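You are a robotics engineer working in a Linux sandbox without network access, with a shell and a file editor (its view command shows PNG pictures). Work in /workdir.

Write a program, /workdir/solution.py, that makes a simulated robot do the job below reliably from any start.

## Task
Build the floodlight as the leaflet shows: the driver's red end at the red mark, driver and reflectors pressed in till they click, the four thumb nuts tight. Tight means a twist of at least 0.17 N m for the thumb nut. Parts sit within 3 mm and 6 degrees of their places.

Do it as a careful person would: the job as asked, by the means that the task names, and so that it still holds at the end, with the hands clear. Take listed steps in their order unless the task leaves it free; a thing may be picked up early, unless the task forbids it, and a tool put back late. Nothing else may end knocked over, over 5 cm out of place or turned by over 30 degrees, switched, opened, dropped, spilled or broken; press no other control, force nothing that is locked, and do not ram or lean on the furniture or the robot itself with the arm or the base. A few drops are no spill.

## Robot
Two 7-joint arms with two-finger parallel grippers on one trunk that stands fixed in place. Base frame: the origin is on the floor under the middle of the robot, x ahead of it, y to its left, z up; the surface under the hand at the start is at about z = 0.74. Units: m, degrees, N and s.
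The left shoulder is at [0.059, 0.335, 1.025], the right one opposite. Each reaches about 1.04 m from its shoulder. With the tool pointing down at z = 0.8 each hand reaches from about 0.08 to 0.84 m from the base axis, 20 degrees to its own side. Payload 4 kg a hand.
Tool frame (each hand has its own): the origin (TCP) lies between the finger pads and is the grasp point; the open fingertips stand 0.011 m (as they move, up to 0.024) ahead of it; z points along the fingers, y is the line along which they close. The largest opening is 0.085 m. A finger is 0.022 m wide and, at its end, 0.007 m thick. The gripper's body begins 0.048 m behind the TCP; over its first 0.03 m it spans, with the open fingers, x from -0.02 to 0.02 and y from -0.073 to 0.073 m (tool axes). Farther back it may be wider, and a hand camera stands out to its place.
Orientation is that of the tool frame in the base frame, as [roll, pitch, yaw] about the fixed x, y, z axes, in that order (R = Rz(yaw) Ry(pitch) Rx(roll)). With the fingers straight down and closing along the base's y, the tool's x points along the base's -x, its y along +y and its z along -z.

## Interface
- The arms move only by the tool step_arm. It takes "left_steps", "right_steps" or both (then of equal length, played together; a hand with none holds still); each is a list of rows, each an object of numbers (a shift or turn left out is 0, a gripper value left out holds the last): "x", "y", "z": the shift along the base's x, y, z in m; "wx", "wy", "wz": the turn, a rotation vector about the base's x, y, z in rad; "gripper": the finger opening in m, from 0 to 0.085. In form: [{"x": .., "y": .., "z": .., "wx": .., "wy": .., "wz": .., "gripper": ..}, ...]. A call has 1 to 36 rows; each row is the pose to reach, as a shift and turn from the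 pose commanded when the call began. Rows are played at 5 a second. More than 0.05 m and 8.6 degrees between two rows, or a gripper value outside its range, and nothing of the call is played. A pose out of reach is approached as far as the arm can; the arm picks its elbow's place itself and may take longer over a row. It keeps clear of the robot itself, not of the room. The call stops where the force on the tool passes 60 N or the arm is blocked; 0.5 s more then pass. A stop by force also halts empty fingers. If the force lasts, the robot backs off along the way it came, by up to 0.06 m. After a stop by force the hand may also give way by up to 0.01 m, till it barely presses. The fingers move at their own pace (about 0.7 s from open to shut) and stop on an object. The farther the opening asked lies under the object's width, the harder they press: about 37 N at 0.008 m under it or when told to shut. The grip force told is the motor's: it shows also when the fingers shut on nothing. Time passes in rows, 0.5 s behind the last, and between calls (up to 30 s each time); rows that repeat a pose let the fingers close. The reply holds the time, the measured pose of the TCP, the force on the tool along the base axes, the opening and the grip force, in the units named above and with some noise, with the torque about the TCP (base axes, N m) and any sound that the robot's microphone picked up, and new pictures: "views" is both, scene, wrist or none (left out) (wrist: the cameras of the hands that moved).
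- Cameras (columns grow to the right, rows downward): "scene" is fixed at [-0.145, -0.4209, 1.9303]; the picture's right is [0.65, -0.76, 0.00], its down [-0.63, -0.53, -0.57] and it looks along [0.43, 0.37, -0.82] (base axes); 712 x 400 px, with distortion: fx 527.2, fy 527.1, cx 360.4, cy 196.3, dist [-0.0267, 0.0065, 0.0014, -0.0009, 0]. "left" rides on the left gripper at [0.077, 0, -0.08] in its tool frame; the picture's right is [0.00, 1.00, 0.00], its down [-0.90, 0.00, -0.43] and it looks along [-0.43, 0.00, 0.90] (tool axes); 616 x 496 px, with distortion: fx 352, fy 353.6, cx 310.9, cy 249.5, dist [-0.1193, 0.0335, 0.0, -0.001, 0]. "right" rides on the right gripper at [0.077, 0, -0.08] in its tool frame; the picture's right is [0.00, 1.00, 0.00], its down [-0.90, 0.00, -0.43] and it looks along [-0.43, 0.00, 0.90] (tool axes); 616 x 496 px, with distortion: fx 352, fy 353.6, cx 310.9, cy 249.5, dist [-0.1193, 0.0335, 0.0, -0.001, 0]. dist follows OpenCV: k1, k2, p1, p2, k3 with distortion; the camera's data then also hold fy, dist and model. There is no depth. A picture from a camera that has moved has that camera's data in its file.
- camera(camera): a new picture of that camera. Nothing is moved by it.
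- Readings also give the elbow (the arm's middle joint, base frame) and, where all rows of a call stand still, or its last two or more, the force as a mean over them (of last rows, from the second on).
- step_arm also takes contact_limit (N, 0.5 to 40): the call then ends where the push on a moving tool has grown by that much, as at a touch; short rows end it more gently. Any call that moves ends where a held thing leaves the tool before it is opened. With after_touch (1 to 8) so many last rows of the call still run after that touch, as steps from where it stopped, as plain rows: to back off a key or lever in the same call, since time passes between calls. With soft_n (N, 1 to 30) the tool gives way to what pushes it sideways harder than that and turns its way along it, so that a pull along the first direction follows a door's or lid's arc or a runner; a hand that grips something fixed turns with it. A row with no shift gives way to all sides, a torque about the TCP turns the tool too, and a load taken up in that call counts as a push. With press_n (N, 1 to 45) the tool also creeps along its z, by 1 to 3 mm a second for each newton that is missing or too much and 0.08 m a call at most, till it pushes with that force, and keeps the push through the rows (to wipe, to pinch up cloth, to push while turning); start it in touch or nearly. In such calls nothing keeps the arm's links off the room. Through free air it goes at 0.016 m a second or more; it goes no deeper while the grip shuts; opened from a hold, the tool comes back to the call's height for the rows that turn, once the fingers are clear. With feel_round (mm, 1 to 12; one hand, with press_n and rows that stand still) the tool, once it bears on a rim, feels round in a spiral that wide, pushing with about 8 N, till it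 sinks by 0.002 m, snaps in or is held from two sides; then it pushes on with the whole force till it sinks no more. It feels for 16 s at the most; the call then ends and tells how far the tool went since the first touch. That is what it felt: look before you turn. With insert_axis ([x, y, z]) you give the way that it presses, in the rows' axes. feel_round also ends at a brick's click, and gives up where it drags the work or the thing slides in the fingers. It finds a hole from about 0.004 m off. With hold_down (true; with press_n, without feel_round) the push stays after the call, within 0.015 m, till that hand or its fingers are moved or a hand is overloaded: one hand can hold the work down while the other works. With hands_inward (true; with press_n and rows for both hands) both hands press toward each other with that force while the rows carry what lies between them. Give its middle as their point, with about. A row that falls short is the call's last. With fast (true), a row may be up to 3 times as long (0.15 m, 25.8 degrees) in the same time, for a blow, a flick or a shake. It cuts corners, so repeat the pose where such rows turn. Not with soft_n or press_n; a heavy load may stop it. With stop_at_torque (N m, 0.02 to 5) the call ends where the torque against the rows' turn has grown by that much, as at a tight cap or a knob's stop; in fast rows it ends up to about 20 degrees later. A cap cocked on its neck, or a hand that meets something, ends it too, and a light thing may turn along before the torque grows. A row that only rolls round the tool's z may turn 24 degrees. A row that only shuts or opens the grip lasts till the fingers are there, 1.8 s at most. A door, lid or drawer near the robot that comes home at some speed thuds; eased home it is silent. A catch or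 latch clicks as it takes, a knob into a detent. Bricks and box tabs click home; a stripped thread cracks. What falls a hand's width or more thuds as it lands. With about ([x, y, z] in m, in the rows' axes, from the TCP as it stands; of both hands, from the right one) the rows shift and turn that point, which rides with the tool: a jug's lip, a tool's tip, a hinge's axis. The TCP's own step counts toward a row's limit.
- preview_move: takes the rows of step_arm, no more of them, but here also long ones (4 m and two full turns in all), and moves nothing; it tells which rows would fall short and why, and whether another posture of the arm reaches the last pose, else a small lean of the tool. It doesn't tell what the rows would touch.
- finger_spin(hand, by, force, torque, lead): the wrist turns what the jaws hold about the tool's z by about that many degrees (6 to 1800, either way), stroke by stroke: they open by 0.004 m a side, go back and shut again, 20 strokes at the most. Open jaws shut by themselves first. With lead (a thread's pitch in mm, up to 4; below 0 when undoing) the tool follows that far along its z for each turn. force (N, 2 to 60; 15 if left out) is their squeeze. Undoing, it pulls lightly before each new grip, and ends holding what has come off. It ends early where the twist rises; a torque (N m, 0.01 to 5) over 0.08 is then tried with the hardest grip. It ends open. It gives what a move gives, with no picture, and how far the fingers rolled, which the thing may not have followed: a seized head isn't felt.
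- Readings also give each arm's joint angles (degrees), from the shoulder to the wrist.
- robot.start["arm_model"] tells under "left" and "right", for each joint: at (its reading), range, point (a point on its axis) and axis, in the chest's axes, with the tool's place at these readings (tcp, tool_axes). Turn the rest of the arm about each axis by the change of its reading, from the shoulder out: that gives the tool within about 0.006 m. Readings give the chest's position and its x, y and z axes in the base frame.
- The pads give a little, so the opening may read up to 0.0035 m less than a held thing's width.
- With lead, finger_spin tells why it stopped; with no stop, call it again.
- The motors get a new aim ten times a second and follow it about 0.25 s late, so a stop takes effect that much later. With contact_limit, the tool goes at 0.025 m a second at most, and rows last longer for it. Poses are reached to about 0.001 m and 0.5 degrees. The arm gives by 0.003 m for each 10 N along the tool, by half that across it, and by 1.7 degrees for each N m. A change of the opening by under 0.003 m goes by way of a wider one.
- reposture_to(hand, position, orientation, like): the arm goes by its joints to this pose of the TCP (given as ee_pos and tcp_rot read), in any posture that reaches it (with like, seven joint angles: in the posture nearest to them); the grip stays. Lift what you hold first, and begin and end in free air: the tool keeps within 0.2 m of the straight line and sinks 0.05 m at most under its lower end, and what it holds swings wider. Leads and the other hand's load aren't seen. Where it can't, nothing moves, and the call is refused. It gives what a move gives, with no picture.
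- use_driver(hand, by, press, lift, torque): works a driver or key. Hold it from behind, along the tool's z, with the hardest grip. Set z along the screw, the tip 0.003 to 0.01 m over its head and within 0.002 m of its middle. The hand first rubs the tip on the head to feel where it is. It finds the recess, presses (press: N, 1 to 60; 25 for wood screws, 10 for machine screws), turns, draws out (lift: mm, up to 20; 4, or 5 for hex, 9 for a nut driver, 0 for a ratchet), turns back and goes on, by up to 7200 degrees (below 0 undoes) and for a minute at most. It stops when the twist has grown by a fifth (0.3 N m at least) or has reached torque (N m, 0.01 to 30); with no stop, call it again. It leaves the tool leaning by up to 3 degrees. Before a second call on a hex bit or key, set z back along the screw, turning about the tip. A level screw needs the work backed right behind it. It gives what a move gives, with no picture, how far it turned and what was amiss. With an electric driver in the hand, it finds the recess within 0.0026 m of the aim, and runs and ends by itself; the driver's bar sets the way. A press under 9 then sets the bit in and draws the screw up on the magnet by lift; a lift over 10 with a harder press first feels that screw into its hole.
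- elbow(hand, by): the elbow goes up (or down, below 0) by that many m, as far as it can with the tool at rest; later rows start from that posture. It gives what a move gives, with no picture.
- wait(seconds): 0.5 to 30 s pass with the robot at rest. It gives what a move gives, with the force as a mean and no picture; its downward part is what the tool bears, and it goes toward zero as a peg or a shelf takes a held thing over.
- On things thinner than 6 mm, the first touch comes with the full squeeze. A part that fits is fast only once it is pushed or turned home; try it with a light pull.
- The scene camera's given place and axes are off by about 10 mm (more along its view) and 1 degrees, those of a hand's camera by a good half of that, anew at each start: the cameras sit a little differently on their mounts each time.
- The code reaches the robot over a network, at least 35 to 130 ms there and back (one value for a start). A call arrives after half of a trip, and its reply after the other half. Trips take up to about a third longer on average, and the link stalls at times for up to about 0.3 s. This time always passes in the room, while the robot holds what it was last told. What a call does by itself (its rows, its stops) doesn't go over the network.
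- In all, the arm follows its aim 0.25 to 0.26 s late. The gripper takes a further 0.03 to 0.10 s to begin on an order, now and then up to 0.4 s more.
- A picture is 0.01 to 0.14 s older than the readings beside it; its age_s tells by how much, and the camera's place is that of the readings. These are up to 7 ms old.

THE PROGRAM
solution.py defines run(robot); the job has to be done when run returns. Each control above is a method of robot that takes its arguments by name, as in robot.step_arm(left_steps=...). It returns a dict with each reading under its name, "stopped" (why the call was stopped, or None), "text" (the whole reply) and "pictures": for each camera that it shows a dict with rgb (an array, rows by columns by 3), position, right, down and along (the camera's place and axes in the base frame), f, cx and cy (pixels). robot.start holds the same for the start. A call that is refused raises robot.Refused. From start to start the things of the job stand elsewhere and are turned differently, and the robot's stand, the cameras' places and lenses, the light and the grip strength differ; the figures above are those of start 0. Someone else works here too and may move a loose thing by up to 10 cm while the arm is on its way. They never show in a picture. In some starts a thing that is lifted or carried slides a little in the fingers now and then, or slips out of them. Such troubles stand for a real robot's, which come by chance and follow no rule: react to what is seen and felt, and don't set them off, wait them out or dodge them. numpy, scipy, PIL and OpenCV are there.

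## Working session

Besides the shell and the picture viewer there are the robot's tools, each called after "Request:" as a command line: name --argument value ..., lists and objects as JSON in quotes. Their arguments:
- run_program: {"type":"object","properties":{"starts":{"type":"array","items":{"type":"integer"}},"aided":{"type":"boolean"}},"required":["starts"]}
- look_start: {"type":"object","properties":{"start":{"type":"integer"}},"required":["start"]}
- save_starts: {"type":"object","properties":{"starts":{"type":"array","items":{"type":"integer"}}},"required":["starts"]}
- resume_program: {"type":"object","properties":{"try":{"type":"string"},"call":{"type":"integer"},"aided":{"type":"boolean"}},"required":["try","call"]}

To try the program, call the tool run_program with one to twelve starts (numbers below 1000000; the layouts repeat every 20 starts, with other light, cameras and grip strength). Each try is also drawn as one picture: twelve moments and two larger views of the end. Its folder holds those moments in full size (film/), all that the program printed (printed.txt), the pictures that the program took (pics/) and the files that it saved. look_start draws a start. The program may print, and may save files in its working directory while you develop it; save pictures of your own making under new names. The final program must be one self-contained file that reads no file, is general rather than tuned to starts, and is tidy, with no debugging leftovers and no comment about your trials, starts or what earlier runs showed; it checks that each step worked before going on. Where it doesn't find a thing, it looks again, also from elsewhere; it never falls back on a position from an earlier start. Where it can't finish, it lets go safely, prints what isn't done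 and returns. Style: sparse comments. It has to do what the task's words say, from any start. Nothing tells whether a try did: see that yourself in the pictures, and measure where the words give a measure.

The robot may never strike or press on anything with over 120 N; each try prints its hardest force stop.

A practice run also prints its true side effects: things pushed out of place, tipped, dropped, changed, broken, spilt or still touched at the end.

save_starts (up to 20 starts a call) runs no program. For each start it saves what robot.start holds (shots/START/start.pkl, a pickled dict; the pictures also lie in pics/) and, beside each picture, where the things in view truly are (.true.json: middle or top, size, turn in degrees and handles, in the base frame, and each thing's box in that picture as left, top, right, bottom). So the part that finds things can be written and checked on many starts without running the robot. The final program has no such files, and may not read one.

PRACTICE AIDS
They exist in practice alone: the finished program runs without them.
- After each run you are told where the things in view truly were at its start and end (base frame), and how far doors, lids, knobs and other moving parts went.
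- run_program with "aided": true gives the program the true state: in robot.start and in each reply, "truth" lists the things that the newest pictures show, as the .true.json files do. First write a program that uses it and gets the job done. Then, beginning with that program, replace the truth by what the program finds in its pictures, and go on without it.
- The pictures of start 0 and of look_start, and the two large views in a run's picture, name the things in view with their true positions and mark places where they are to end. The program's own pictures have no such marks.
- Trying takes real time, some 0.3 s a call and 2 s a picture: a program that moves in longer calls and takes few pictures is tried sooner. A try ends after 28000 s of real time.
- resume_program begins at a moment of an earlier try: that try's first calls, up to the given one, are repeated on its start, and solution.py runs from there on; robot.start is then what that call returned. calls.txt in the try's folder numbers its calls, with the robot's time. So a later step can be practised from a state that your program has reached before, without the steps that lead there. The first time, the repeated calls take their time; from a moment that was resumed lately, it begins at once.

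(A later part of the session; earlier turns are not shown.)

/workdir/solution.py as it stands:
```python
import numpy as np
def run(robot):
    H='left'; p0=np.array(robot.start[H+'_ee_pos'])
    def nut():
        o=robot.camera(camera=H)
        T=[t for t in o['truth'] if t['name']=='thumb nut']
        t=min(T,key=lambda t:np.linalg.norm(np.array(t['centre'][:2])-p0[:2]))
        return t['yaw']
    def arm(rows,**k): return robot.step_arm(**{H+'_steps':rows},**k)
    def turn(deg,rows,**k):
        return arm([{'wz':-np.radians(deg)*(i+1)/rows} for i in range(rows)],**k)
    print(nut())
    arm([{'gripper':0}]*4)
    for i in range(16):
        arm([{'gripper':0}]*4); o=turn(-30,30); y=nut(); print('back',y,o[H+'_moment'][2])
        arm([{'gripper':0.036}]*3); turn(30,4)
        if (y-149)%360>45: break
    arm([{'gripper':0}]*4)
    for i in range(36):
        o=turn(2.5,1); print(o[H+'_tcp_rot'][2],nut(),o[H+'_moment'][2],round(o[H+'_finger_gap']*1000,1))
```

```bash
cd /workdir && cat build.sh && wc -l src/*
```

```text
#!/bin/bash
# build.sh [statefile [extra.py]]: dev build with logging; "final": clean build
cd /workdir
if [ "$1" = final ]; then cat src/[a-y]_*.py | grep -v -E '^\s*LOG\(' > solution.py
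else cat src/[a-z]_*.py > solution.py
  if [ -n "$1" ]; then echo "_STATE = '$(cat $1)'" >> solution.py; echo "_BASE = $(basename $1 | tr -dc 0-9)" >> solution.py; fi
  if [ -n "$2" ]; then cat $2 >> solution.py; fi
fi
python3 -m py_compile solution.py
   80 src/a_geometry.py
  183 src/b_shapes.py
  219 src/c_vision.py
  234 src/d_search.py
  198 src/e_arm.py
  102 src/f_bench.py
  641 src/g_job.py
   74 src/z_log.py
 1731 total
```

```bash
cd /workdir && cat src/e_arm.py
```

```text
# ---------------------------------------------------------------- arms

class Trouble(Exception):
    """A step did not work out."""


class Arm:
    def __init__(self, robot, side):
        self.robot, self.side, self.sign = robot, side, 1 if side == 'left' else -1
        model = robot.start['arm_model'][side]
        points = np.array(model['point'])
        self.upper, self.fore = upper, fore = norm(points[3] - points[1]), norm(points[5] - points[3])
        self.shoulder = points[1] + robot.start['chest position']
        self.hand_length = norm(points[5] - model['tcp'])
        self.far, self.near = np.sqrt(upper ** 2 + fore ** 2 + 2 * upper * fore * np.cos(np.radians(model['range'][3])))
        self.clicked, self.asked_gap, self.bias = False, OPEN, np.zeros(6)
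        self.read(robot.start)
        self.mount = inv(self.pose) @ camera_pose(robot.start['pictures'][side])
        self.mount_error = np.eye(4)
        self.balance = colour_balance(robot.start['pictures'][side]['rgb'])
        self.rest = self.facing(self.shoulder[0] + 0.26, self.shoulder[1] + 0.26 * self.sign, TABLE + 0.32, 60)

    def read(self, reply):
        def get(name):
            return reply[f'{self.side}_{name}']
        turn = Rotation.from_rotvec(self.bias[3:]) * Rotation.from_euler('xyz', get('tcp_rot'), degrees=True)
        self.pose = pose(self.bias[:3] + get('ee_pos'), turn.as_rotvec())
        self.gap, self.squeeze, self.moment = get('finger_gap'), get('gripper_force'), np.array(get('moment'))
        LOG(setattr(self, 'force', np.array(get('ft_force'))))
        self.clicked |= bool(re.search(r'heard:.*(snap|click)', reply['text']))
        self.joints = get('joint angles')
        return reply

    def reconcile(self, shots):
        """Takes out the small constant offset between the readings and the camera's data."""
        gaps = np.array([twist(inv(shot.reading) @ shot.tool) for shot in shots])
        model = np.vstack([np.c_[shot.reading[:3, :3].T, np.eye(3)] for shot in shots])
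        shift, turn = (np.linalg.lstsq(model, gap.ravel(), rcond=0.15)[0] for gap in (gaps[:, :3], gaps[:, 3:]))
        self.bias, self.mount = np.r_[shift[:3], turn[:3]], pose(shift[3:], turn[3:]) @ self.mount
        self.wait()

    @property
    def holding(self):
        return self.squeeze > 5 and self.gap > self.asked_gap + 0.002

    def wrist(self, T):
        return T[:3, 3] - self.hand_length * T[:3, 2] - self.shoulder

    def margin(self, T):
        """How far inside the arm's reach, and in front of the trunk, this tool pose lies."""
        wrist = self.wrist(T)
        return min(norm(wrist) - self.near, self.far - norm(wrist), wrist[0] - 0.1)

    def bend(self, T):
        """The angle between forearm and fingers, with the elbow up."""
        wrist = self.wrist(T)
        d = norm(wrist)
        rise = np.arcsin(wrist[2] / d) - np.arccos((self.fore ** 2 + d ** 2 - self.upper ** 2) / (2 * self.fore * d))
        return np.degrees(np.arccos(np.r_[unit(wrist[:2]) * np.cos(rise), np.sin(rise)] @ T[:3, 2]))

    def drawn_in(self, T, margin):
        """The tool pose, moved toward the shoulder if it lies too near the end of the reach."""
        wrist = self.wrist(T)
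        excess = norm(wrist[:2]) - np.sqrt((self.far - margin) ** 2 - wrist[2] ** 2)
        return at(*unit(wrist[:2]) * -max(0, excess)) @ T

    def bearing(self, T):
        x, y, _ = self.wrist(T)
        return np.degrees(np.arctan2(y, x))

    def wind(self, T):
        """How far the wrist is wound up from facing away from the shoulder; 180 is mid-range."""
        return 175 + wrap(self.sign * (yaw_of(T) - self.bearing(T)) - 175)

    def facing(self, x, y, z, wind):
        return at(x, y, z, self.bearing(at(x, y)) + self.sign * wind) @ DOWN

    def path(self, goals, step):
        """Poses on the way through the goals, turning the way round that the wrist allows."""
        start, poses = self.pose, []
        wound = 180 - self.joints[6]
        wound += wrap(self.wind(start) - wound)
        for goal in goals:
            turn, swing = wrap(yaw_of(goal) - yaw_of(start)), self.bearing(goal) - self.bearing(start)
            if abs(turn) > 12 or apart(start, goal) > 0.08:
                turn = self.sign * (self.wind(goal) - wound) + swing
            wound += self.sign * (turn - swing)
            lean0, lean1 = (rotvec(at(yaw=-yaw_of(T)) @ T @ DOWN) for T in (start, goal))
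            shift = goal[:3, 3] - start[:3, 3]
            count = int(max(norm(shift * (1, 1, 1.7)) / step, np.hypot(turn, np.degrees(norm(lean1 - lean0))) / 7.5)) + 1
            for u in np.arange(1, count + 1) / count:
                T = at(*(start[:3, 3] + u * shift), yaw_of(start) + u * turn)
                T = T @ pose(rotvec=lean0 + u * (lean1 - lean0)) @ DOWN
                wrist = self.wrist(T)
                lack = np.sqrt(max(0, (self.near + 0.02) ** 2 - wrist[2] ** 2)) - norm(wrist[:2])
                T[:2, 3] += unit(wrist[:2]) * np.clip(lack, 0, 0.5 * min(u, 1 - u) * norm(shift[:2]))
                poses.append(self.drawn_in(T, 0.005))
            start = goal
        return poses

    def play(self, poses, gripper=None, **options):
        """Runs through the poses; tells whether the arm was stopped."""
        origin, carrying = self.pose, self.holding and gripper is None
        for first in range(0, len(poses), 36):
            part = poses[first:first + 36]
            moves = [np.r_[T[:3, 3] - origin[:3, 3], rotvec(T @ inv(origin))].tolist() for T in part]
            rows = [dict(zip(('x', 'y', 'z', 'wx', 'wy', 'wz'), move)) for move in moves]
            if gripper is not None:
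                rows[0]['gripper'] = self.asked_gap = float(np.clip(gripper, 0, OPEN))
            reply = self.read(self.robot.step_arm(**{f'{self.side}_steps': rows}, **options))
            slipped = 'left the tool' in (reply['stopped'] or '')
            if carrying and (slipped or not self.holding):
                raise Trouble(f'the {self.side} hand lost its part')
            if slipped:  # the late report of a loss that is known already
                return self.play(poses[first:], gripper, **options)
            if reply['stopped']:
                return True
            if 'out of reach' in reply['text']:
                raise Trouble(f'the {self.side} arm fell short of a pose')
            origin = part[-1]
        return False

    def follow(self, poses, gripper=None):
        if self.play(poses + poses[-1:] * 2, gripper):
            raise Trouble(f'the {self.side} arm was stopped on its way')

    def move(self, goal, gripper=None, step=0.04):
        self.follow(self.path([goal], step), gripper)

    def swing(self, goal):
        """Goes through free air by the joints, into the plain posture with the elbow up."""
        like = [-self.sign * self.bearing(goal), 20, 0, 90, 0, 70, 180 - self.wind(goal)]
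        angles = Rotation.from_matrix(goal[:3, :3]).as_euler('xyz', degrees=True)
        try:
            self.read(self.robot.reposture_to(hand=self.side, position=goal[:3, 3].tolist(), orientation=angles.tolist(), like=like))
        except self.robot.Refused:
            LOG('  refused swing')
            self.move(goal)

    def settle(self, goal, within):
        """Works off the joints' friction till the tool stands at the goal."""
        for tries in range(7):
            miss, slack = twist(inv(self.pose) @ goal), within * (1 + tries / 4)
            if norm(miss[:2]) < slack and abs(miss[2]) < 2 * slack and norm(miss[3:]) < 20 * slack:
                return
            miss *= 0.65 if tries else 1
            self.move(self.pose @ pose(miss[:3], miss[3:]), step=0.015)

    def feel(self, goal, limit, step=1.5 * MM):
        """Goes toward the goal till the push has grown by the limit; tells whether it touched."""
        poses = self.path([goal], step)
        return self.play(poses + poses[-1:], contact_limit=limit)

    def press(self, force, **options):
        """Pushes along the fingers till the tool sinks no more."""
        for _ in range(3):
            height = self.pose[2, 3]
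            self.play([self.pose] * 6, press_n=force, **options)
            if options or height - self.pose[2, 3] < 2 * MM:
                break

    def turn(self, degrees, rows, **options):
        """Turns clockwise about the fingers' axis."""
        self.play([self.pose @ at(yaw=degrees * (k + 1) / rows) for k in range(rows)], **options)

    def grip(self, gap):
        self.play([self.pose] * 3, gap)

    def wait(self):
        self.read(self.robot.wait(seconds=1))

    def spin(self, degrees, torque):
        """Screws on what is between the fingers; tells whether the torque was met."""
        reply = self.read(self.robot.finger_spin(hand=self.side, by=degrees, torque=torque, lead=1))
        return 'twist' in (reply['stopped'] or '')

    def turn_firmly(self, torque):
        """Turns on in short steps with the hardest grip, up to the torque; gives the twist reached."""
        self.grip(0)
        twists = []
        for _ in range(10):
            self.turn(3, 3)
            twists.append(-self.moment @ self.pose[:3, 2])
            if len(twists) > 2 and np.mean(twists[-3:]) > torque:
                break
        LOG('  twists', np.round(twists, 2).tolist(), self.squeeze)
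        return np.convolve(twists, (0.5, 0.5), 'valid').max()

    def shoot(self):
        return Shot(self.robot.camera(camera=self.side)['pictures'][self.side], self)

    def viewpoint(self, point, distance, wind, lean=0.0):
        """The tool pose that points the camera at the point."""
        T = at(yaw=self.bearing(at(*point)) + self.sign * wind) @ pose(rotvec=(0, -np.radians(lean), 0)) @ DOWN
        T[:3, 3] = point - apply(T @ self.mount, (0, -0.12 * distance, distance))
        return T
```

```bash
cd /workdir && cat src/f_bench.py
```

```text
# ---------------------------------------------------------------- the bench

def hand_points(gap):
    """Points on the outside of the hand, in the tool frame."""
    g, tip = gap / MM / 2, fingertip(gap) / MM
    profile = (g - 3, tip), (g, tip), (g + 3.5, tip), (g + 7, tip), (g + 10.5, tip - 8), (g + 14, tip - 16), (g + 20, tip - 38)
    half = [(x, y, z) for x in (-11, -5.5, 0, 5.5, 11) for y, z in profile]
    half += [(20, 70, tip - 62), (-20, 70, tip - 62), (102, 15, -85), (80, 15, -72), (80, 45, -140),
             (-60, 20, -80), (-55, 20, -120), (-40, 15, -180), (-40, 25, -250), (40, 25, -250)]
    return np.array([(x, s * y, z) for x, y, z in half for s in (-1, 1)]) * MM


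class Ground:
    """A map of the bench: its boards, its free places, and what stands there besides the job's things."""

    CORNER, CELL, SIZE, STOREY = np.array([0.1, -0.9]), 0.004, (225, 450), 0.02
    CELLS = np.dstack([*(np.indices(SIZE) * CELL + CORNER[:, None, None]), np.full(SIZE, TABLE)])

    def __init__(self, shots, large_things):
        self.boards = find_boards(shots, large_things)
        self.to_board = np.min([beside(board, self.CELLS) for board in self.boards] + [np.ones(self.SIZE)], 0)
        green = np.any([valid & coloured(plan, 'green') for plan, valid in self.plans(shots, 0)], 0)
        labels, _ = ndimage.label(ndimage.binary_opening(green, iterations=2))
        green = (labels > 0) & (np.bincount(labels.ravel())[labels] > 400)
        corners = cv2.convexHull(np.int32(np.argwhere(green.T)))
        self.top = cv2.fillConvexPoly(np.zeros(self.SIZE, np.uint8), corners, 1) > 0
        known = np.any([beside(t, self.CELLS) < 0.015 + 0.025 * (t.shape.name == HOUSING.name) for t in large_things], 0)
        strange = ndimage.binary_opening(self.top & ~green & ~known & (self.to_board > 0.008), np.ones((13, 13)))
        labels, _ = ndimage.label(strange)
        # A wide strange thing is the leaflet, which leans back from its front edge; the others count as 0.1 m high.
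        wide = np.bincount(labels.ravel())[labels] * self.CELL ** 2 > 0.06
        heights = np.where(wide, np.minimum(2.2 * self.CELL * np.cumsum(strange, 0), 0.28), 0.1) * strange
        self.to_strange = np.array([self.distances(heights > z) for z in np.arange(16) * self.STOREY])
        self.room = np.minimum(self.distances(strange | ~self.top) - 0.035, abs(self.to_board + 0.002) - 0.002)
        self.oddments = []

    def distances(self, mask):
        """How far each cell is from the mask; below 0 inside it."""
        spread = ndimage.distance_transform_edt
        return (spread(~mask) - spread(mask)) * self.CELL if mask.any() else np.ones(self.SIZE)

    def plans(self, shots, height):
        return (shot.plan(self.CORNER, self.CELL, self.SIZE, TABLE + height) for shot in shots)

    def under(self, points):
        return tuple(np.clip(((points[..., :2] - self.CORNER) / self.CELL).round().astype(int), 0, np.array(self.SIZE) - 1).T)

    def note_oddments(self, shots, things):
        """Notes the small patches that are neither bench, board nor one of the things."""
        votes = np.zeros(self.SIZE)
        for plan, valid in self.plans(shots, 0.016):
            bare = coloured(plan, 'green') | coloured(plan, 'wood') & ~coloured(plan, 'tawny') & (self.to_board < 0.015)
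            votes += valid * np.where(bare, -3, 2)
        odd = (votes > 0) & np.all([distance_to(t, self.CELLS) > 0.006 for t in things], 0)
        odd &= ndimage.binary_erosion(self.top, iterations=2) & (self.to_strange[0] > 0.015)
        labels, count = ndimage.label(ndimage.binary_opening(odd, np.ones((2, 2))))
        self.oddments = [self.CELLS[patch].mean(0) + (0, 0, 0.003) for patch in (labels == k + 1 for k in range(count))
                         if 5 < patch.sum() < 300]

    def free_spots(self, radius, things):
        spots = self.CELLS[::4, ::4][self.room[::4, ::4] > radius + 0.012]
        gaps = [beside(t, spots) for t in things] + [norm(spots - odd, axis=1) for odd in self.oddments]
        return spots[np.min(gaps, 0) > radius + 0.025]

    def clearance(self, points):
        height = points[:, 2] - TABLE
        storeys = np.clip(height // self.STOREY, 0, len(self.to_strange) - 1).astype(int)
        tall = self.to_strange[(storeys, *self.under(points))] - 0.008
        rims = [np.maximum(abs(beside(board, points) + 0.002) - 0.002, 3 * (height - 0.010)) for board in self.boards]
        return np.min([tall, *rims])


def distance_to(thing, points):
    """How far the points are from the thing, taken as solid down to the table."""
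    local, shape = apply(inv(thing.pose), points), thing.shape
    if thing.overturned:
        return (abs(local - shape.size * (0, 0, 0.5)) - shape.size / 2).max(-1)
    if not shape.turns:
        return np.maximum(norm(local[..., :2], axis=-1) - shape.radius, local[..., 2] - shape.size[2])
    boxes, local = np.vstack([shape.boxes, shape.bulk]), local[..., None, :]
    return np.maximum((boxes[:, 0] - local)[..., :2].max(-1), (local - boxes[:, 1]).max(-1)).min(-1)


def beside(thing, points):
    """How far the points are from the thing's outline, seen from above."""
    return (abs(apply(inv(level(thing.pose)), points)[..., :2]) - thing.shape.size[:2] / 2).max(-1)


def joined(whole, part, seat):
    """The whole's shape with the part built in at its seat."""
    edges = part.edges.copy()
    edges[:, :3], edges[:, 3:6] = apply(seat, edges[:, :3]), edges[:, 3:6] @ seat[:3, :3].T
    shape = copy.copy(whole)
    covered = blocked(np.array([0, 0, 10.0]), apply(inv(seat), whole.edges[:, :3]), part.boxes + np.outer((-1, 1), (MM, MM, 0)))
    shape.edges = np.vstack([whole.edges[~covered], edges])
    shape.boxes = np.vstack([whole.boxes, part.boxes + seat[:3, 3]])
    shape.bulk = np.vstack([whole.bulk, part.bulk + seat[:3, 3]])
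    if part is COVER:
        shape.paint = [(colour, apply(seat, points)) for colour, points in part.paint]
    return shape
```

```bash
cd /workdir && sed -n 1,330p src/g_job.py
```

```text
# ---------------------------------------------------------------- the job

class Step:
    """One picture of the leaflet: the part, its seats in the housing and how it is held.

    width: what the fingers close on. tips: the fingertips' height over the part's underside.
    spare: the room beside each open finger. entry: how far over its seat the part meets its guides.
    """

    def __init__(self, shape, seats, width, tips, spare, entry, holds=((0, 0, 0),), ways=(0, 180)):
        self.shape, self.ways, self.clicks = shape, ways, shape in (DRIVER, CUP)
        self.width, self.entry, self.opening = width * MM, entry * MM, (width + 2 * spare) * MM
        self.hover = shape.edges[:, 2].max() - tips * MM + 0.004
        self.waist = np.array([0, 0, (tips * MM + shape.size[2]) / 2])
        self.seats = [at(*np.array(seat) * MM) for seat in seats]
        self.holds = [at(x * MM, y * MM, tips * MM + fingertip(self.width), yaw) @ DOWN for x, y, yaw in holds]


STEPS = [
    Step(DRIVER, [(0, CRADLE_Y, FLOOR + 0.3)], 26, 7, 4, 11, ((0, 0, 0), (0, 0, 180)), ways=(0,)),
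    Step(MODULE, [(x, y, FLOOR + 0.3) for x, y in PADS], 40, 1.5, 4, 11),
    Step(CUP, [(x, y, FLOOR + 8.3) for x, y in PADS], 42, 11.5, 4, 4),
    Step(SEAL, [(0, 0, RIM)], 18, -2, 5, 18, ((0, 61, 0), (0, 61, 180))),
    Step(COVER, [(0, 0, RIM + 5)], 14, 22, 8, 13),
    Step(NUT, [(x, y, RIM + 11) for x, y in STUDS], 25, 4, 4, 8, ways=range(0, 360, 30))]
APPROACH = 0.036
TIGHT, RUN_UP_TORQUE, FINAL_TORQUE = 0.17, 0.22, 0.3  # N m


def raised(T, height):
    return at(z=height) @ T


def leaned(tool, degrees):
    """The tool pose turned about the line along which the fingers close; above 0 the camera rises."""
    return tool @ pose(rotvec=(0, np.radians(degrees), 0))


def best_lean(in_hand):
    """The hand's lean at which a held part can be set down best, and how far from upright that leaves it."""
    for up, cost in (((0, 0, 1), 0), ((1, 0, 0), 2), ((-1, 0, 0), 2), ((0, 1, 0), 3.5), ((0, -1, 0), 3.5), ((0, 0, -1), 6)):
        x, y, z = in_hand[:3, :3] @ up
        lean = np.degrees(np.arctan2(x, -z))
        if abs(y) < 0.6 and -42 < lean < 62:
            return lean, cost
    return 0, 8


class Bench:
    """What is known of the things, and how the arms get about among them."""

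    def __init__(self, robot):
        self.robot = robot
        self.left, self.right = self.arms = [Arm(robot, 'left'), Arm(robot, 'right')]
        self.arm = self.housing = self.ground = self.held = self.in_hand = None
        self.loose, self.built, self.failed_grips = [], [], []
        self.origins = {}  # where the large parts lay, to put them back there
        self.uneven = []  # the modules' pedestals and the board with rails
        self.blemishes = []  # oddments that were there from the beginning

    def things(self):
        return [self.housing, *self.loose]

    # ---- looking

    def overview(self, attempt):
        """Shots of the whole bench, from other places with each attempt."""
        shift, turn = ((0, 0), (0.07, -35), (-0.07, 35))[attempt % 3]
        shots = []
        for arm in sorted(self.arms, key=lambda a: a is not self.arm):
            self.use(arm)
            arm.move(raised(arm.pose, max(0, TABLE + 0.3 - arm.pose[2, 3])), OPEN)
            for x, y in ((0.35, 0.2), (0.35, 0), (0.35, -0.2), (0.55, -0.2), (0.55, 0), (0.55, 0.2)):
                view = at(x, 0.07 + arm.sign * (0.23 + y + shift), TABLE + 0.33, arm.sign * (90 + turn)) @ DOWN
                arm.swing(arm.drawn_in(view, 0.025))
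                shots.append(arm.shoot())
        return shots

    def survey(self):
        for arm in self.arms:
            arm.move(raised(arm.pose, max(0, TABLE + 0.32 - arm.pose[2, 3])), OPEN)
        shots = []
        for attempt in range(3):
            shots += self.overview(attempt)
            groups = [find(shots, HOUSING, 1), find(shots, MODULE, 3)]
            if all(groups):
                break
        else:
            raise Trouble('the housing or the LED modules are not to be seen')
        self.housing = groups[0][0]
        self.take_stock(shots)
        for arm in (self.right, self.left):
            own = [s for s in shots if s.arm is arm]
            for anchors in sorted(groups, key=lambda group: abs(group[0].pose[1, 3] - arm.shoulder[1])):
                own += self.circle(arm, np.r_[np.mean([t.pose[:2, 3] for t in anchors], 0), TABLE + 0.025])
                if calibrate(arm, own, anchors):
                    break
            else:
                raise Trouble(f'the {arm.side} camera could not be calibrated')
            arm.reconcile(own)
            LOG('fine bias', arm.bias * 1000)
        self.take_stock(shots)
        self.blemishes = self.ground.oddments
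        self.uneven = [copy.copy(t) for t in self.loose if t.shape is MODULE]
        self.uneven += [b for b in self.ground.boards if all(beside(b, t.middle) > 0 for t in self.uneven)]

    def circle(self, arm, middle):
        """Shots of a place from all sides."""
        self.use(arm)
        shots = []
        for wind, lean, distance in ((15, 15, 0.22), (100, -20, 0.22), (190, 0, 0.2), (280, 12, 0.22), (130, 0, 0.17)):
            shots += self.shoot_from(arm.viewpoint(middle, distance + d, wind + w, lean * k)
                                     for k in (1, 0) for d in (0, 0.04) for w in (0, 30, -15))
        return shots

    def shoot_from(self, views):
        """A shot from the first of the views that the hand can safely take, if there is one."""
        for view in views:
            if self.arm.margin(view) > 0.012 and self.clearance(view, self.arm.gap) > 0.012:
                self.travel(view)
                return [self.arm.shoot()]
        return []

    def lacking(self, step):
        return len(step.seats) - sum(t.shape is step.shape for t in self.loose + self.built)

    def credible(self, thing):
        """Whether a small part can really lie there: print on a label or on the leaflet may look like one."""
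        cell = self.ground.under(thing.middle)
        borne = thing.foot < TABLE + 0.025 or any(t.shape.large and beside(t, thing.middle) < 0.04 for t in self.things())
        return borne and self.ground.top[cell] and self.ground.to_strange[0][cell] > 0

    def take_stock(self, shots):
        self.loose = []
        for step in STEPS:
            if step.shape.large and self.lacking(step):
                self.loose += find(shots, step.shape, 1, self.things())
        self.ground = Ground(shots, self.things())
        for step in STEPS:
            if not step.shape.large and self.lacking(step):
                self.loose += find(shots, step.shape, self.lacking(step), self.things() + self.built, credible=self.credible)
        self.ground.note_oddments(shots, self.things())
        LOG('stock', [(t.shape.name[:3], *(t.pose[:3, 3] * 1000).round().astype(int).tolist()) for t in self.things()], len(self.ground.boards))

    def look_again(self, step, attempt):
        shots, before = self.overview(attempt), self.housing.pose
        seen = find(shots, self.housing.shape, 1, near=before, radius=0.13)
        if seen and apart(seen[0].pose, before) > 0.002:
            self.housing.pose = at(*seen[0].pose[:2, 3], before[2, 3], yaw_of(before) + wrap(yaw_of(seen[0].pose) - yaw_of(before), 180))
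        if not self.track_housing(shots):
            raise Trouble('the housing is not to be seen')
        self.take_stock(shots)
        if not step.shape.large:
            self.seek_fallen(step, shots)

    def suspect_places(self, step):
        """Where a fallen part may lie, likeliest first; each place is a list of points."""
        oddments = sorted(self.ground.oddments, key=lambda p: norm(p - self.housing.middle))
        new = [[p] for p in oddments if all(norm(p - old) > 0.012 for old in self.blemishes)]
        grid = np.array(list(itertools.product((-0.055, 0, 0.055), (-0.03, 0.03), [0])))
        floors = [self.housing.pose @ at(z=step.seats[0][2, 3])] + [t.pose for t in self.loose if t.shape.large]
        return new[:2] + [apply(floors[0], grid)] + new[2:5] + [apply(T, grid) for T in floors[1:]] + [[p] for p in oddments[:3]]

    def seek_fallen(self, step, shots):
        """Looks closely at doubtful parts, and at suspect places while a part of this step is missing."""
        doubtful = [t for t in self.loose if t.shape is step.shape
                    and likeness(best_views(shots, t, self.things()), t, [t.pose], self.things()) < 0.9]
        LOG('  doubtful', [t.pose[:3, 3] * 1000 for t in doubtful], 'oddments', np.reshape(self.ground.oddments, (-1, 3))[:, :2].round(2).tolist())
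        self.loose = [t for t in self.loose if t not in doubtful]
        visited, vague = [], [(0, None)]
        for centres in [[np.r_[t.middle[:2], max(t.foot, TABLE)]] for t in doubtful] + self.suspect_places(step):
            if self.lacking(step) and (len(centres) > 1 or all(norm(centres[0] - p) > 0.02 for p in visited)):
                visited.append(centres[0])
                score, thing = self.examine(step.shape, centres)
                if score > 0.82:
                    self.loose.append(thing)
                else:
                    vague.append((score, thing))
        score, thing = max(vague, key=lambda result: result[0])
        if self.lacking(step) and score > 0.7:
            self.loose.append(thing)

    def examine(self, shape, centres):
        """Looks at a place from all sides for a part in any pose; gives the best (likeness, thing)."""
        middle = np.mean(centres, 0) + (0, 0, 0.01)
        shots = self.circle(min(self.arms, key=lambda arm: norm(arm.shoulder - middle)), middle)
        results = [result for centre in centres for result in find_fallen(shots, shape, centre, self.things() + self.built)]
        score, thing = max((r for r in results if self.credible(r[1])), key=lambda result: result[0], default=(0, None))
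        LOG('  examined', middle * 1000, [s.n for s in shots], round(score, 2), thing and (round(tilt_of(thing.pose)), thing.middle * 1000, TRUE(shots[-1], thing)))
        return score, thing

    def track_housing(self, shots, hints=()):
        """Updates where the housing stands; tells whether the shots showed it."""
        before, freedom, reaches = self.housing.pose, (2, 2, 0.15, 0.03, 0.03, 1), (2, 1.5, 1, 0.7)
        share, points = best_fit(shots, self.housing, [before, *hints], freedom, reaches, self.things())
        if share < 0.55:
            guesses = [at(x, y) @ before for x, y in itertools.product((0, -0.003, 0.003), repeat=2)]
            share, points = best_fit(shots, self.housing, guesses, freedom, reaches, self.things())
        LOG('  housing', round(share, 2), points, twist(inv(before) @ self.housing.pose) * 1000)
        matched = share > 0.4 and points > 50
        if not matched:
            self.housing.pose = before
        for thing in self.built:
            thing.pose = self.housing.pose @ thing.seat
        return matched

    def track_held(self, shot):
        """Updates how the held part sits in the fingers."""
        share, self.held.pose = fit_in_fingers(shot, self.held.shape, self.in_hand)
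        LOG('  held', shot.n, round(share, 2), twist(inv(shot.tool @ self.in_hand) @ self.held.pose) * 1000, TRUE(shot, self.held))
        if share < 0.4:
            raise Trouble(f'the {self.held.shape.name} is not seen in the fingers')
        self.in_hand = inv(shot.tool) @ self.held.pose
        if tilt_of(DOWN @ self.in_hand) > 11:
            raise Trouble(f'the {self.held.shape.name} has turned in the fingers')

    def sits(self, thing, seat, height=2.2 * MM):
        off = inv(self.housing.pose @ seat) @ thing.pose
        turn = wrap(yaw_of(off), 360 / thing.shape.turns) if thing.shape.turns else 0
        return (norm(off[:2, 3]) < 2.5 * MM and -0.004 < off[2, 3] < height and abs(turn) < 5
                and tilt_of(off) < min(6, 0.2 / thing.shape.radius))

    # ---- moving

    def use(self, arm):
        """Makes this the working arm, with the other out of the way."""
        self.arm = self.left if arm is self.right else self.right
        if apart(self.arm.pose, self.arm.rest) > 0.02:
            self.travel(self.arm.rest)
            if abs(self.arm.joints[2]) > 40:
                self.arm.swing(self.arm.rest)
        self.arm = arm

    def clearance(self, tool, gap, ignore=()):
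        points = apply(tool, hand_points(gap))
        if self.held:
            points = np.vstack([points, apply(tool @ self.in_hand, hull_points(self.held.shape))])
        nearest = [distance_to(t, points).min() for t in self.things() if t is not self.held and t not in ignore]
        return min(nearest + [self.ground.clearance(points)])

    def aloft(self, tool):
        """The tool pose lifted, if need be, till the hand and its load clear the work."""
        points = [*hand_points(0), *(apply(self.in_hand, hull_points(self.held.shape)) if self.held else ())]
        top = max(apply(t.pose, t.shape.bulk)[..., 2].max(initial=0) for t in self.things() if t is not self.held)
        return raised(tool, max(0, top + 0.014 - apply(tool, points)[:, 2].min()))

    def travel(self, goal, gripper=None):
        """Rises clear, then goes to the goal by a way with enough room."""
        arm = self.arm
        if self.ground is None:
            return arm.move(goal, gripper)
        start, end = self.aloft(arm.pose), self.aloft(goal)
        first, last = (self.aloft(level(T) @ DOWN) if tilt_of(T @ DOWN) > 25 else T for T in (start, end))
        best = None
        for shift in (None, at(-0.08), at(-0.15, 0, 0.04), at(-0.1, 0, 0.12)):
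            detour = [] if shift is None else [shift @ T for T in (first, last) if arm.margin(shift @ T) > 0.03]
            poses = arm.path([start, first, *detour, last, end, goal], 0.03)
            room = min(min(self.clearance(T, arm.gap, self.things()), arm.margin(T) + 0.01)
                       for T in poses if T[2, 3] > min(start[2, 3], end[2, 3]) - MM)
            if best is None or room > best[0] + 0.003:
                best = room, poses
            if room > 0.015:
                break
        LOG('  tight way', round(best[0], 3)) if best[0] < 0.008 else None
        arm.follow(best[1], gripper)

    # ---- choosing

    def strain(self, arm, tool, gap, ignore):
        """How awkward a working pose is; infinite if out of reach."""
        margin = min(arm.margin(tool), arm.margin(raised(tool, 0.08)))
        if margin < 0.006:
            return np.inf
        room, wind = self.clearance(tool, gap, ignore), arm.wind(tool)
        return (2 * max(0, 1 - margin / 0.05) + max(0, abs(wind - 165) + tilt_of(tool @ DOWN) / 2 - 135) / 15
                + max(0, arm.bend(tool) - 100) / 4 + abs(wind - 120) / 400 + 3 * max(0, 1 - room / 0.012) ** 2)

    def risk(self, step, thing, tool):
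        """A cost for little room on the way to a grip, and for resembling grips that did not work."""
        room = min(self.clearance(tool @ at(z=-back), step.opening, [thing]) for back in (0, 0.012, 0.024, APPROACH))
        failures = sum(np.exp(-(apart(tool, T) / 0.008) ** 2) * (tool[:3, 1] @ T[:3, 1]) ** 8 for T in self.failed_grips)
        return 2.5 * max(0, 1 - room / MM) + 5 * failures

    def pick_option(self, arm, step, thing, hold):
        if thing.overturned:
            return np.inf, 0
        tools = {turn: thing.pose @ at(yaw=turn) @ hold for turn in np.arange(0, 360, 360 / (thing.shape.turns or 48))}
        return min((self.strain(arm, T, step.opening, [thing]) + self.risk(step, thing, T), turn) for turn, T in tools.items())

    def place_option(self, arm, step, seat, hold):
        return min((self.strain(arm, self.housing.pose @ seat @ at(yaw=way) @ hold, step.opening, self.things()), way)
                   for way in step.ways)

    def choose(self, step, seat, things, arms):
        """The easiest (cost, arm, thing, turn, hold) to pick one of the things and, if given, reach the seat."""
        options = []
        for arm, hold in itertools.product(arms, step.holds):
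            placing = 0 if seat is None else self.place_option(arm, step, seat, hold)[0]
            for thing in things:
                picking, turn = self.pick_option(arm, step, thing, hold)
                options.append((picking + placing, arm, thing, turn, hold))
        return min(options, key=lambda option: option[0])

    def assign(self, step, seat, things):
        """Gives (cost, arm, thing, seat) for the next pick; no seat if the thing is to be passed to the other hand."""
        cost, arm, thing, _, _ = self.choose(step, seat, things, self.arms)
        LOG(step.shape.name, arm.side, round(cost, 2), CALLS(self))
        if cost == np.inf or (cost > 4 and not step.shape.large):
            placing = min(self.place_option(a, step, seat, hold)[0] for a in self.arms for hold in step.holds)
            picking, helper, nearer, _, _ = self.choose(step, None, things, self.arms)
            if placing == np.inf:
                raise Trouble(f'the seat of the {step.shape.name} is out of reach')
            if picking + placing < cost - 4:
                LOG('  relay by', helper.side, round(picking, 2))
                return picking, helper, nearer, None
        return cost, arm, thing, seat

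    def awkward_grips(self, step, thing):
        """Yields (cost, arm, tool pose, part pose) for the ways to grip a part that is overturned or hemmed in."""
        shape, hand = thing.shape, hand_points(step.width)
        level_way = 0 if shape.turns else np.arctan2(thing.pose[2, 1], thing.pose[2, 0])
        for turn, along in itertools.product(np.radians(range(0, 360, 90 if shape.turns else 20)),
                                             (0, -0.014, 0.014) if shape.turns else (0,)):
            frame = thing.pose @ pose(rotvec=(turn, 0, 0) if shape is DRIVER else (0, 0, turn + level_way))
            part, slant = thing.pose if shape.turns else frame, np.arcsin(frame[2, 1])
            if abs(slant) > 0.5:
                continue
            waist = apply(thing.pose, step.waist) + along * frame[:3, 0]
            upright = at(*waist, yaw_of(frame)) @ pose(rotvec=(slant, 0, 0)) @ DOWN
            for lean, aside, depth in itertools.product((-40, -32, -15, 0, 15, 35, 55), (0, -4, 4, -8, 8), (7, 4, 2, 0.5)):
```

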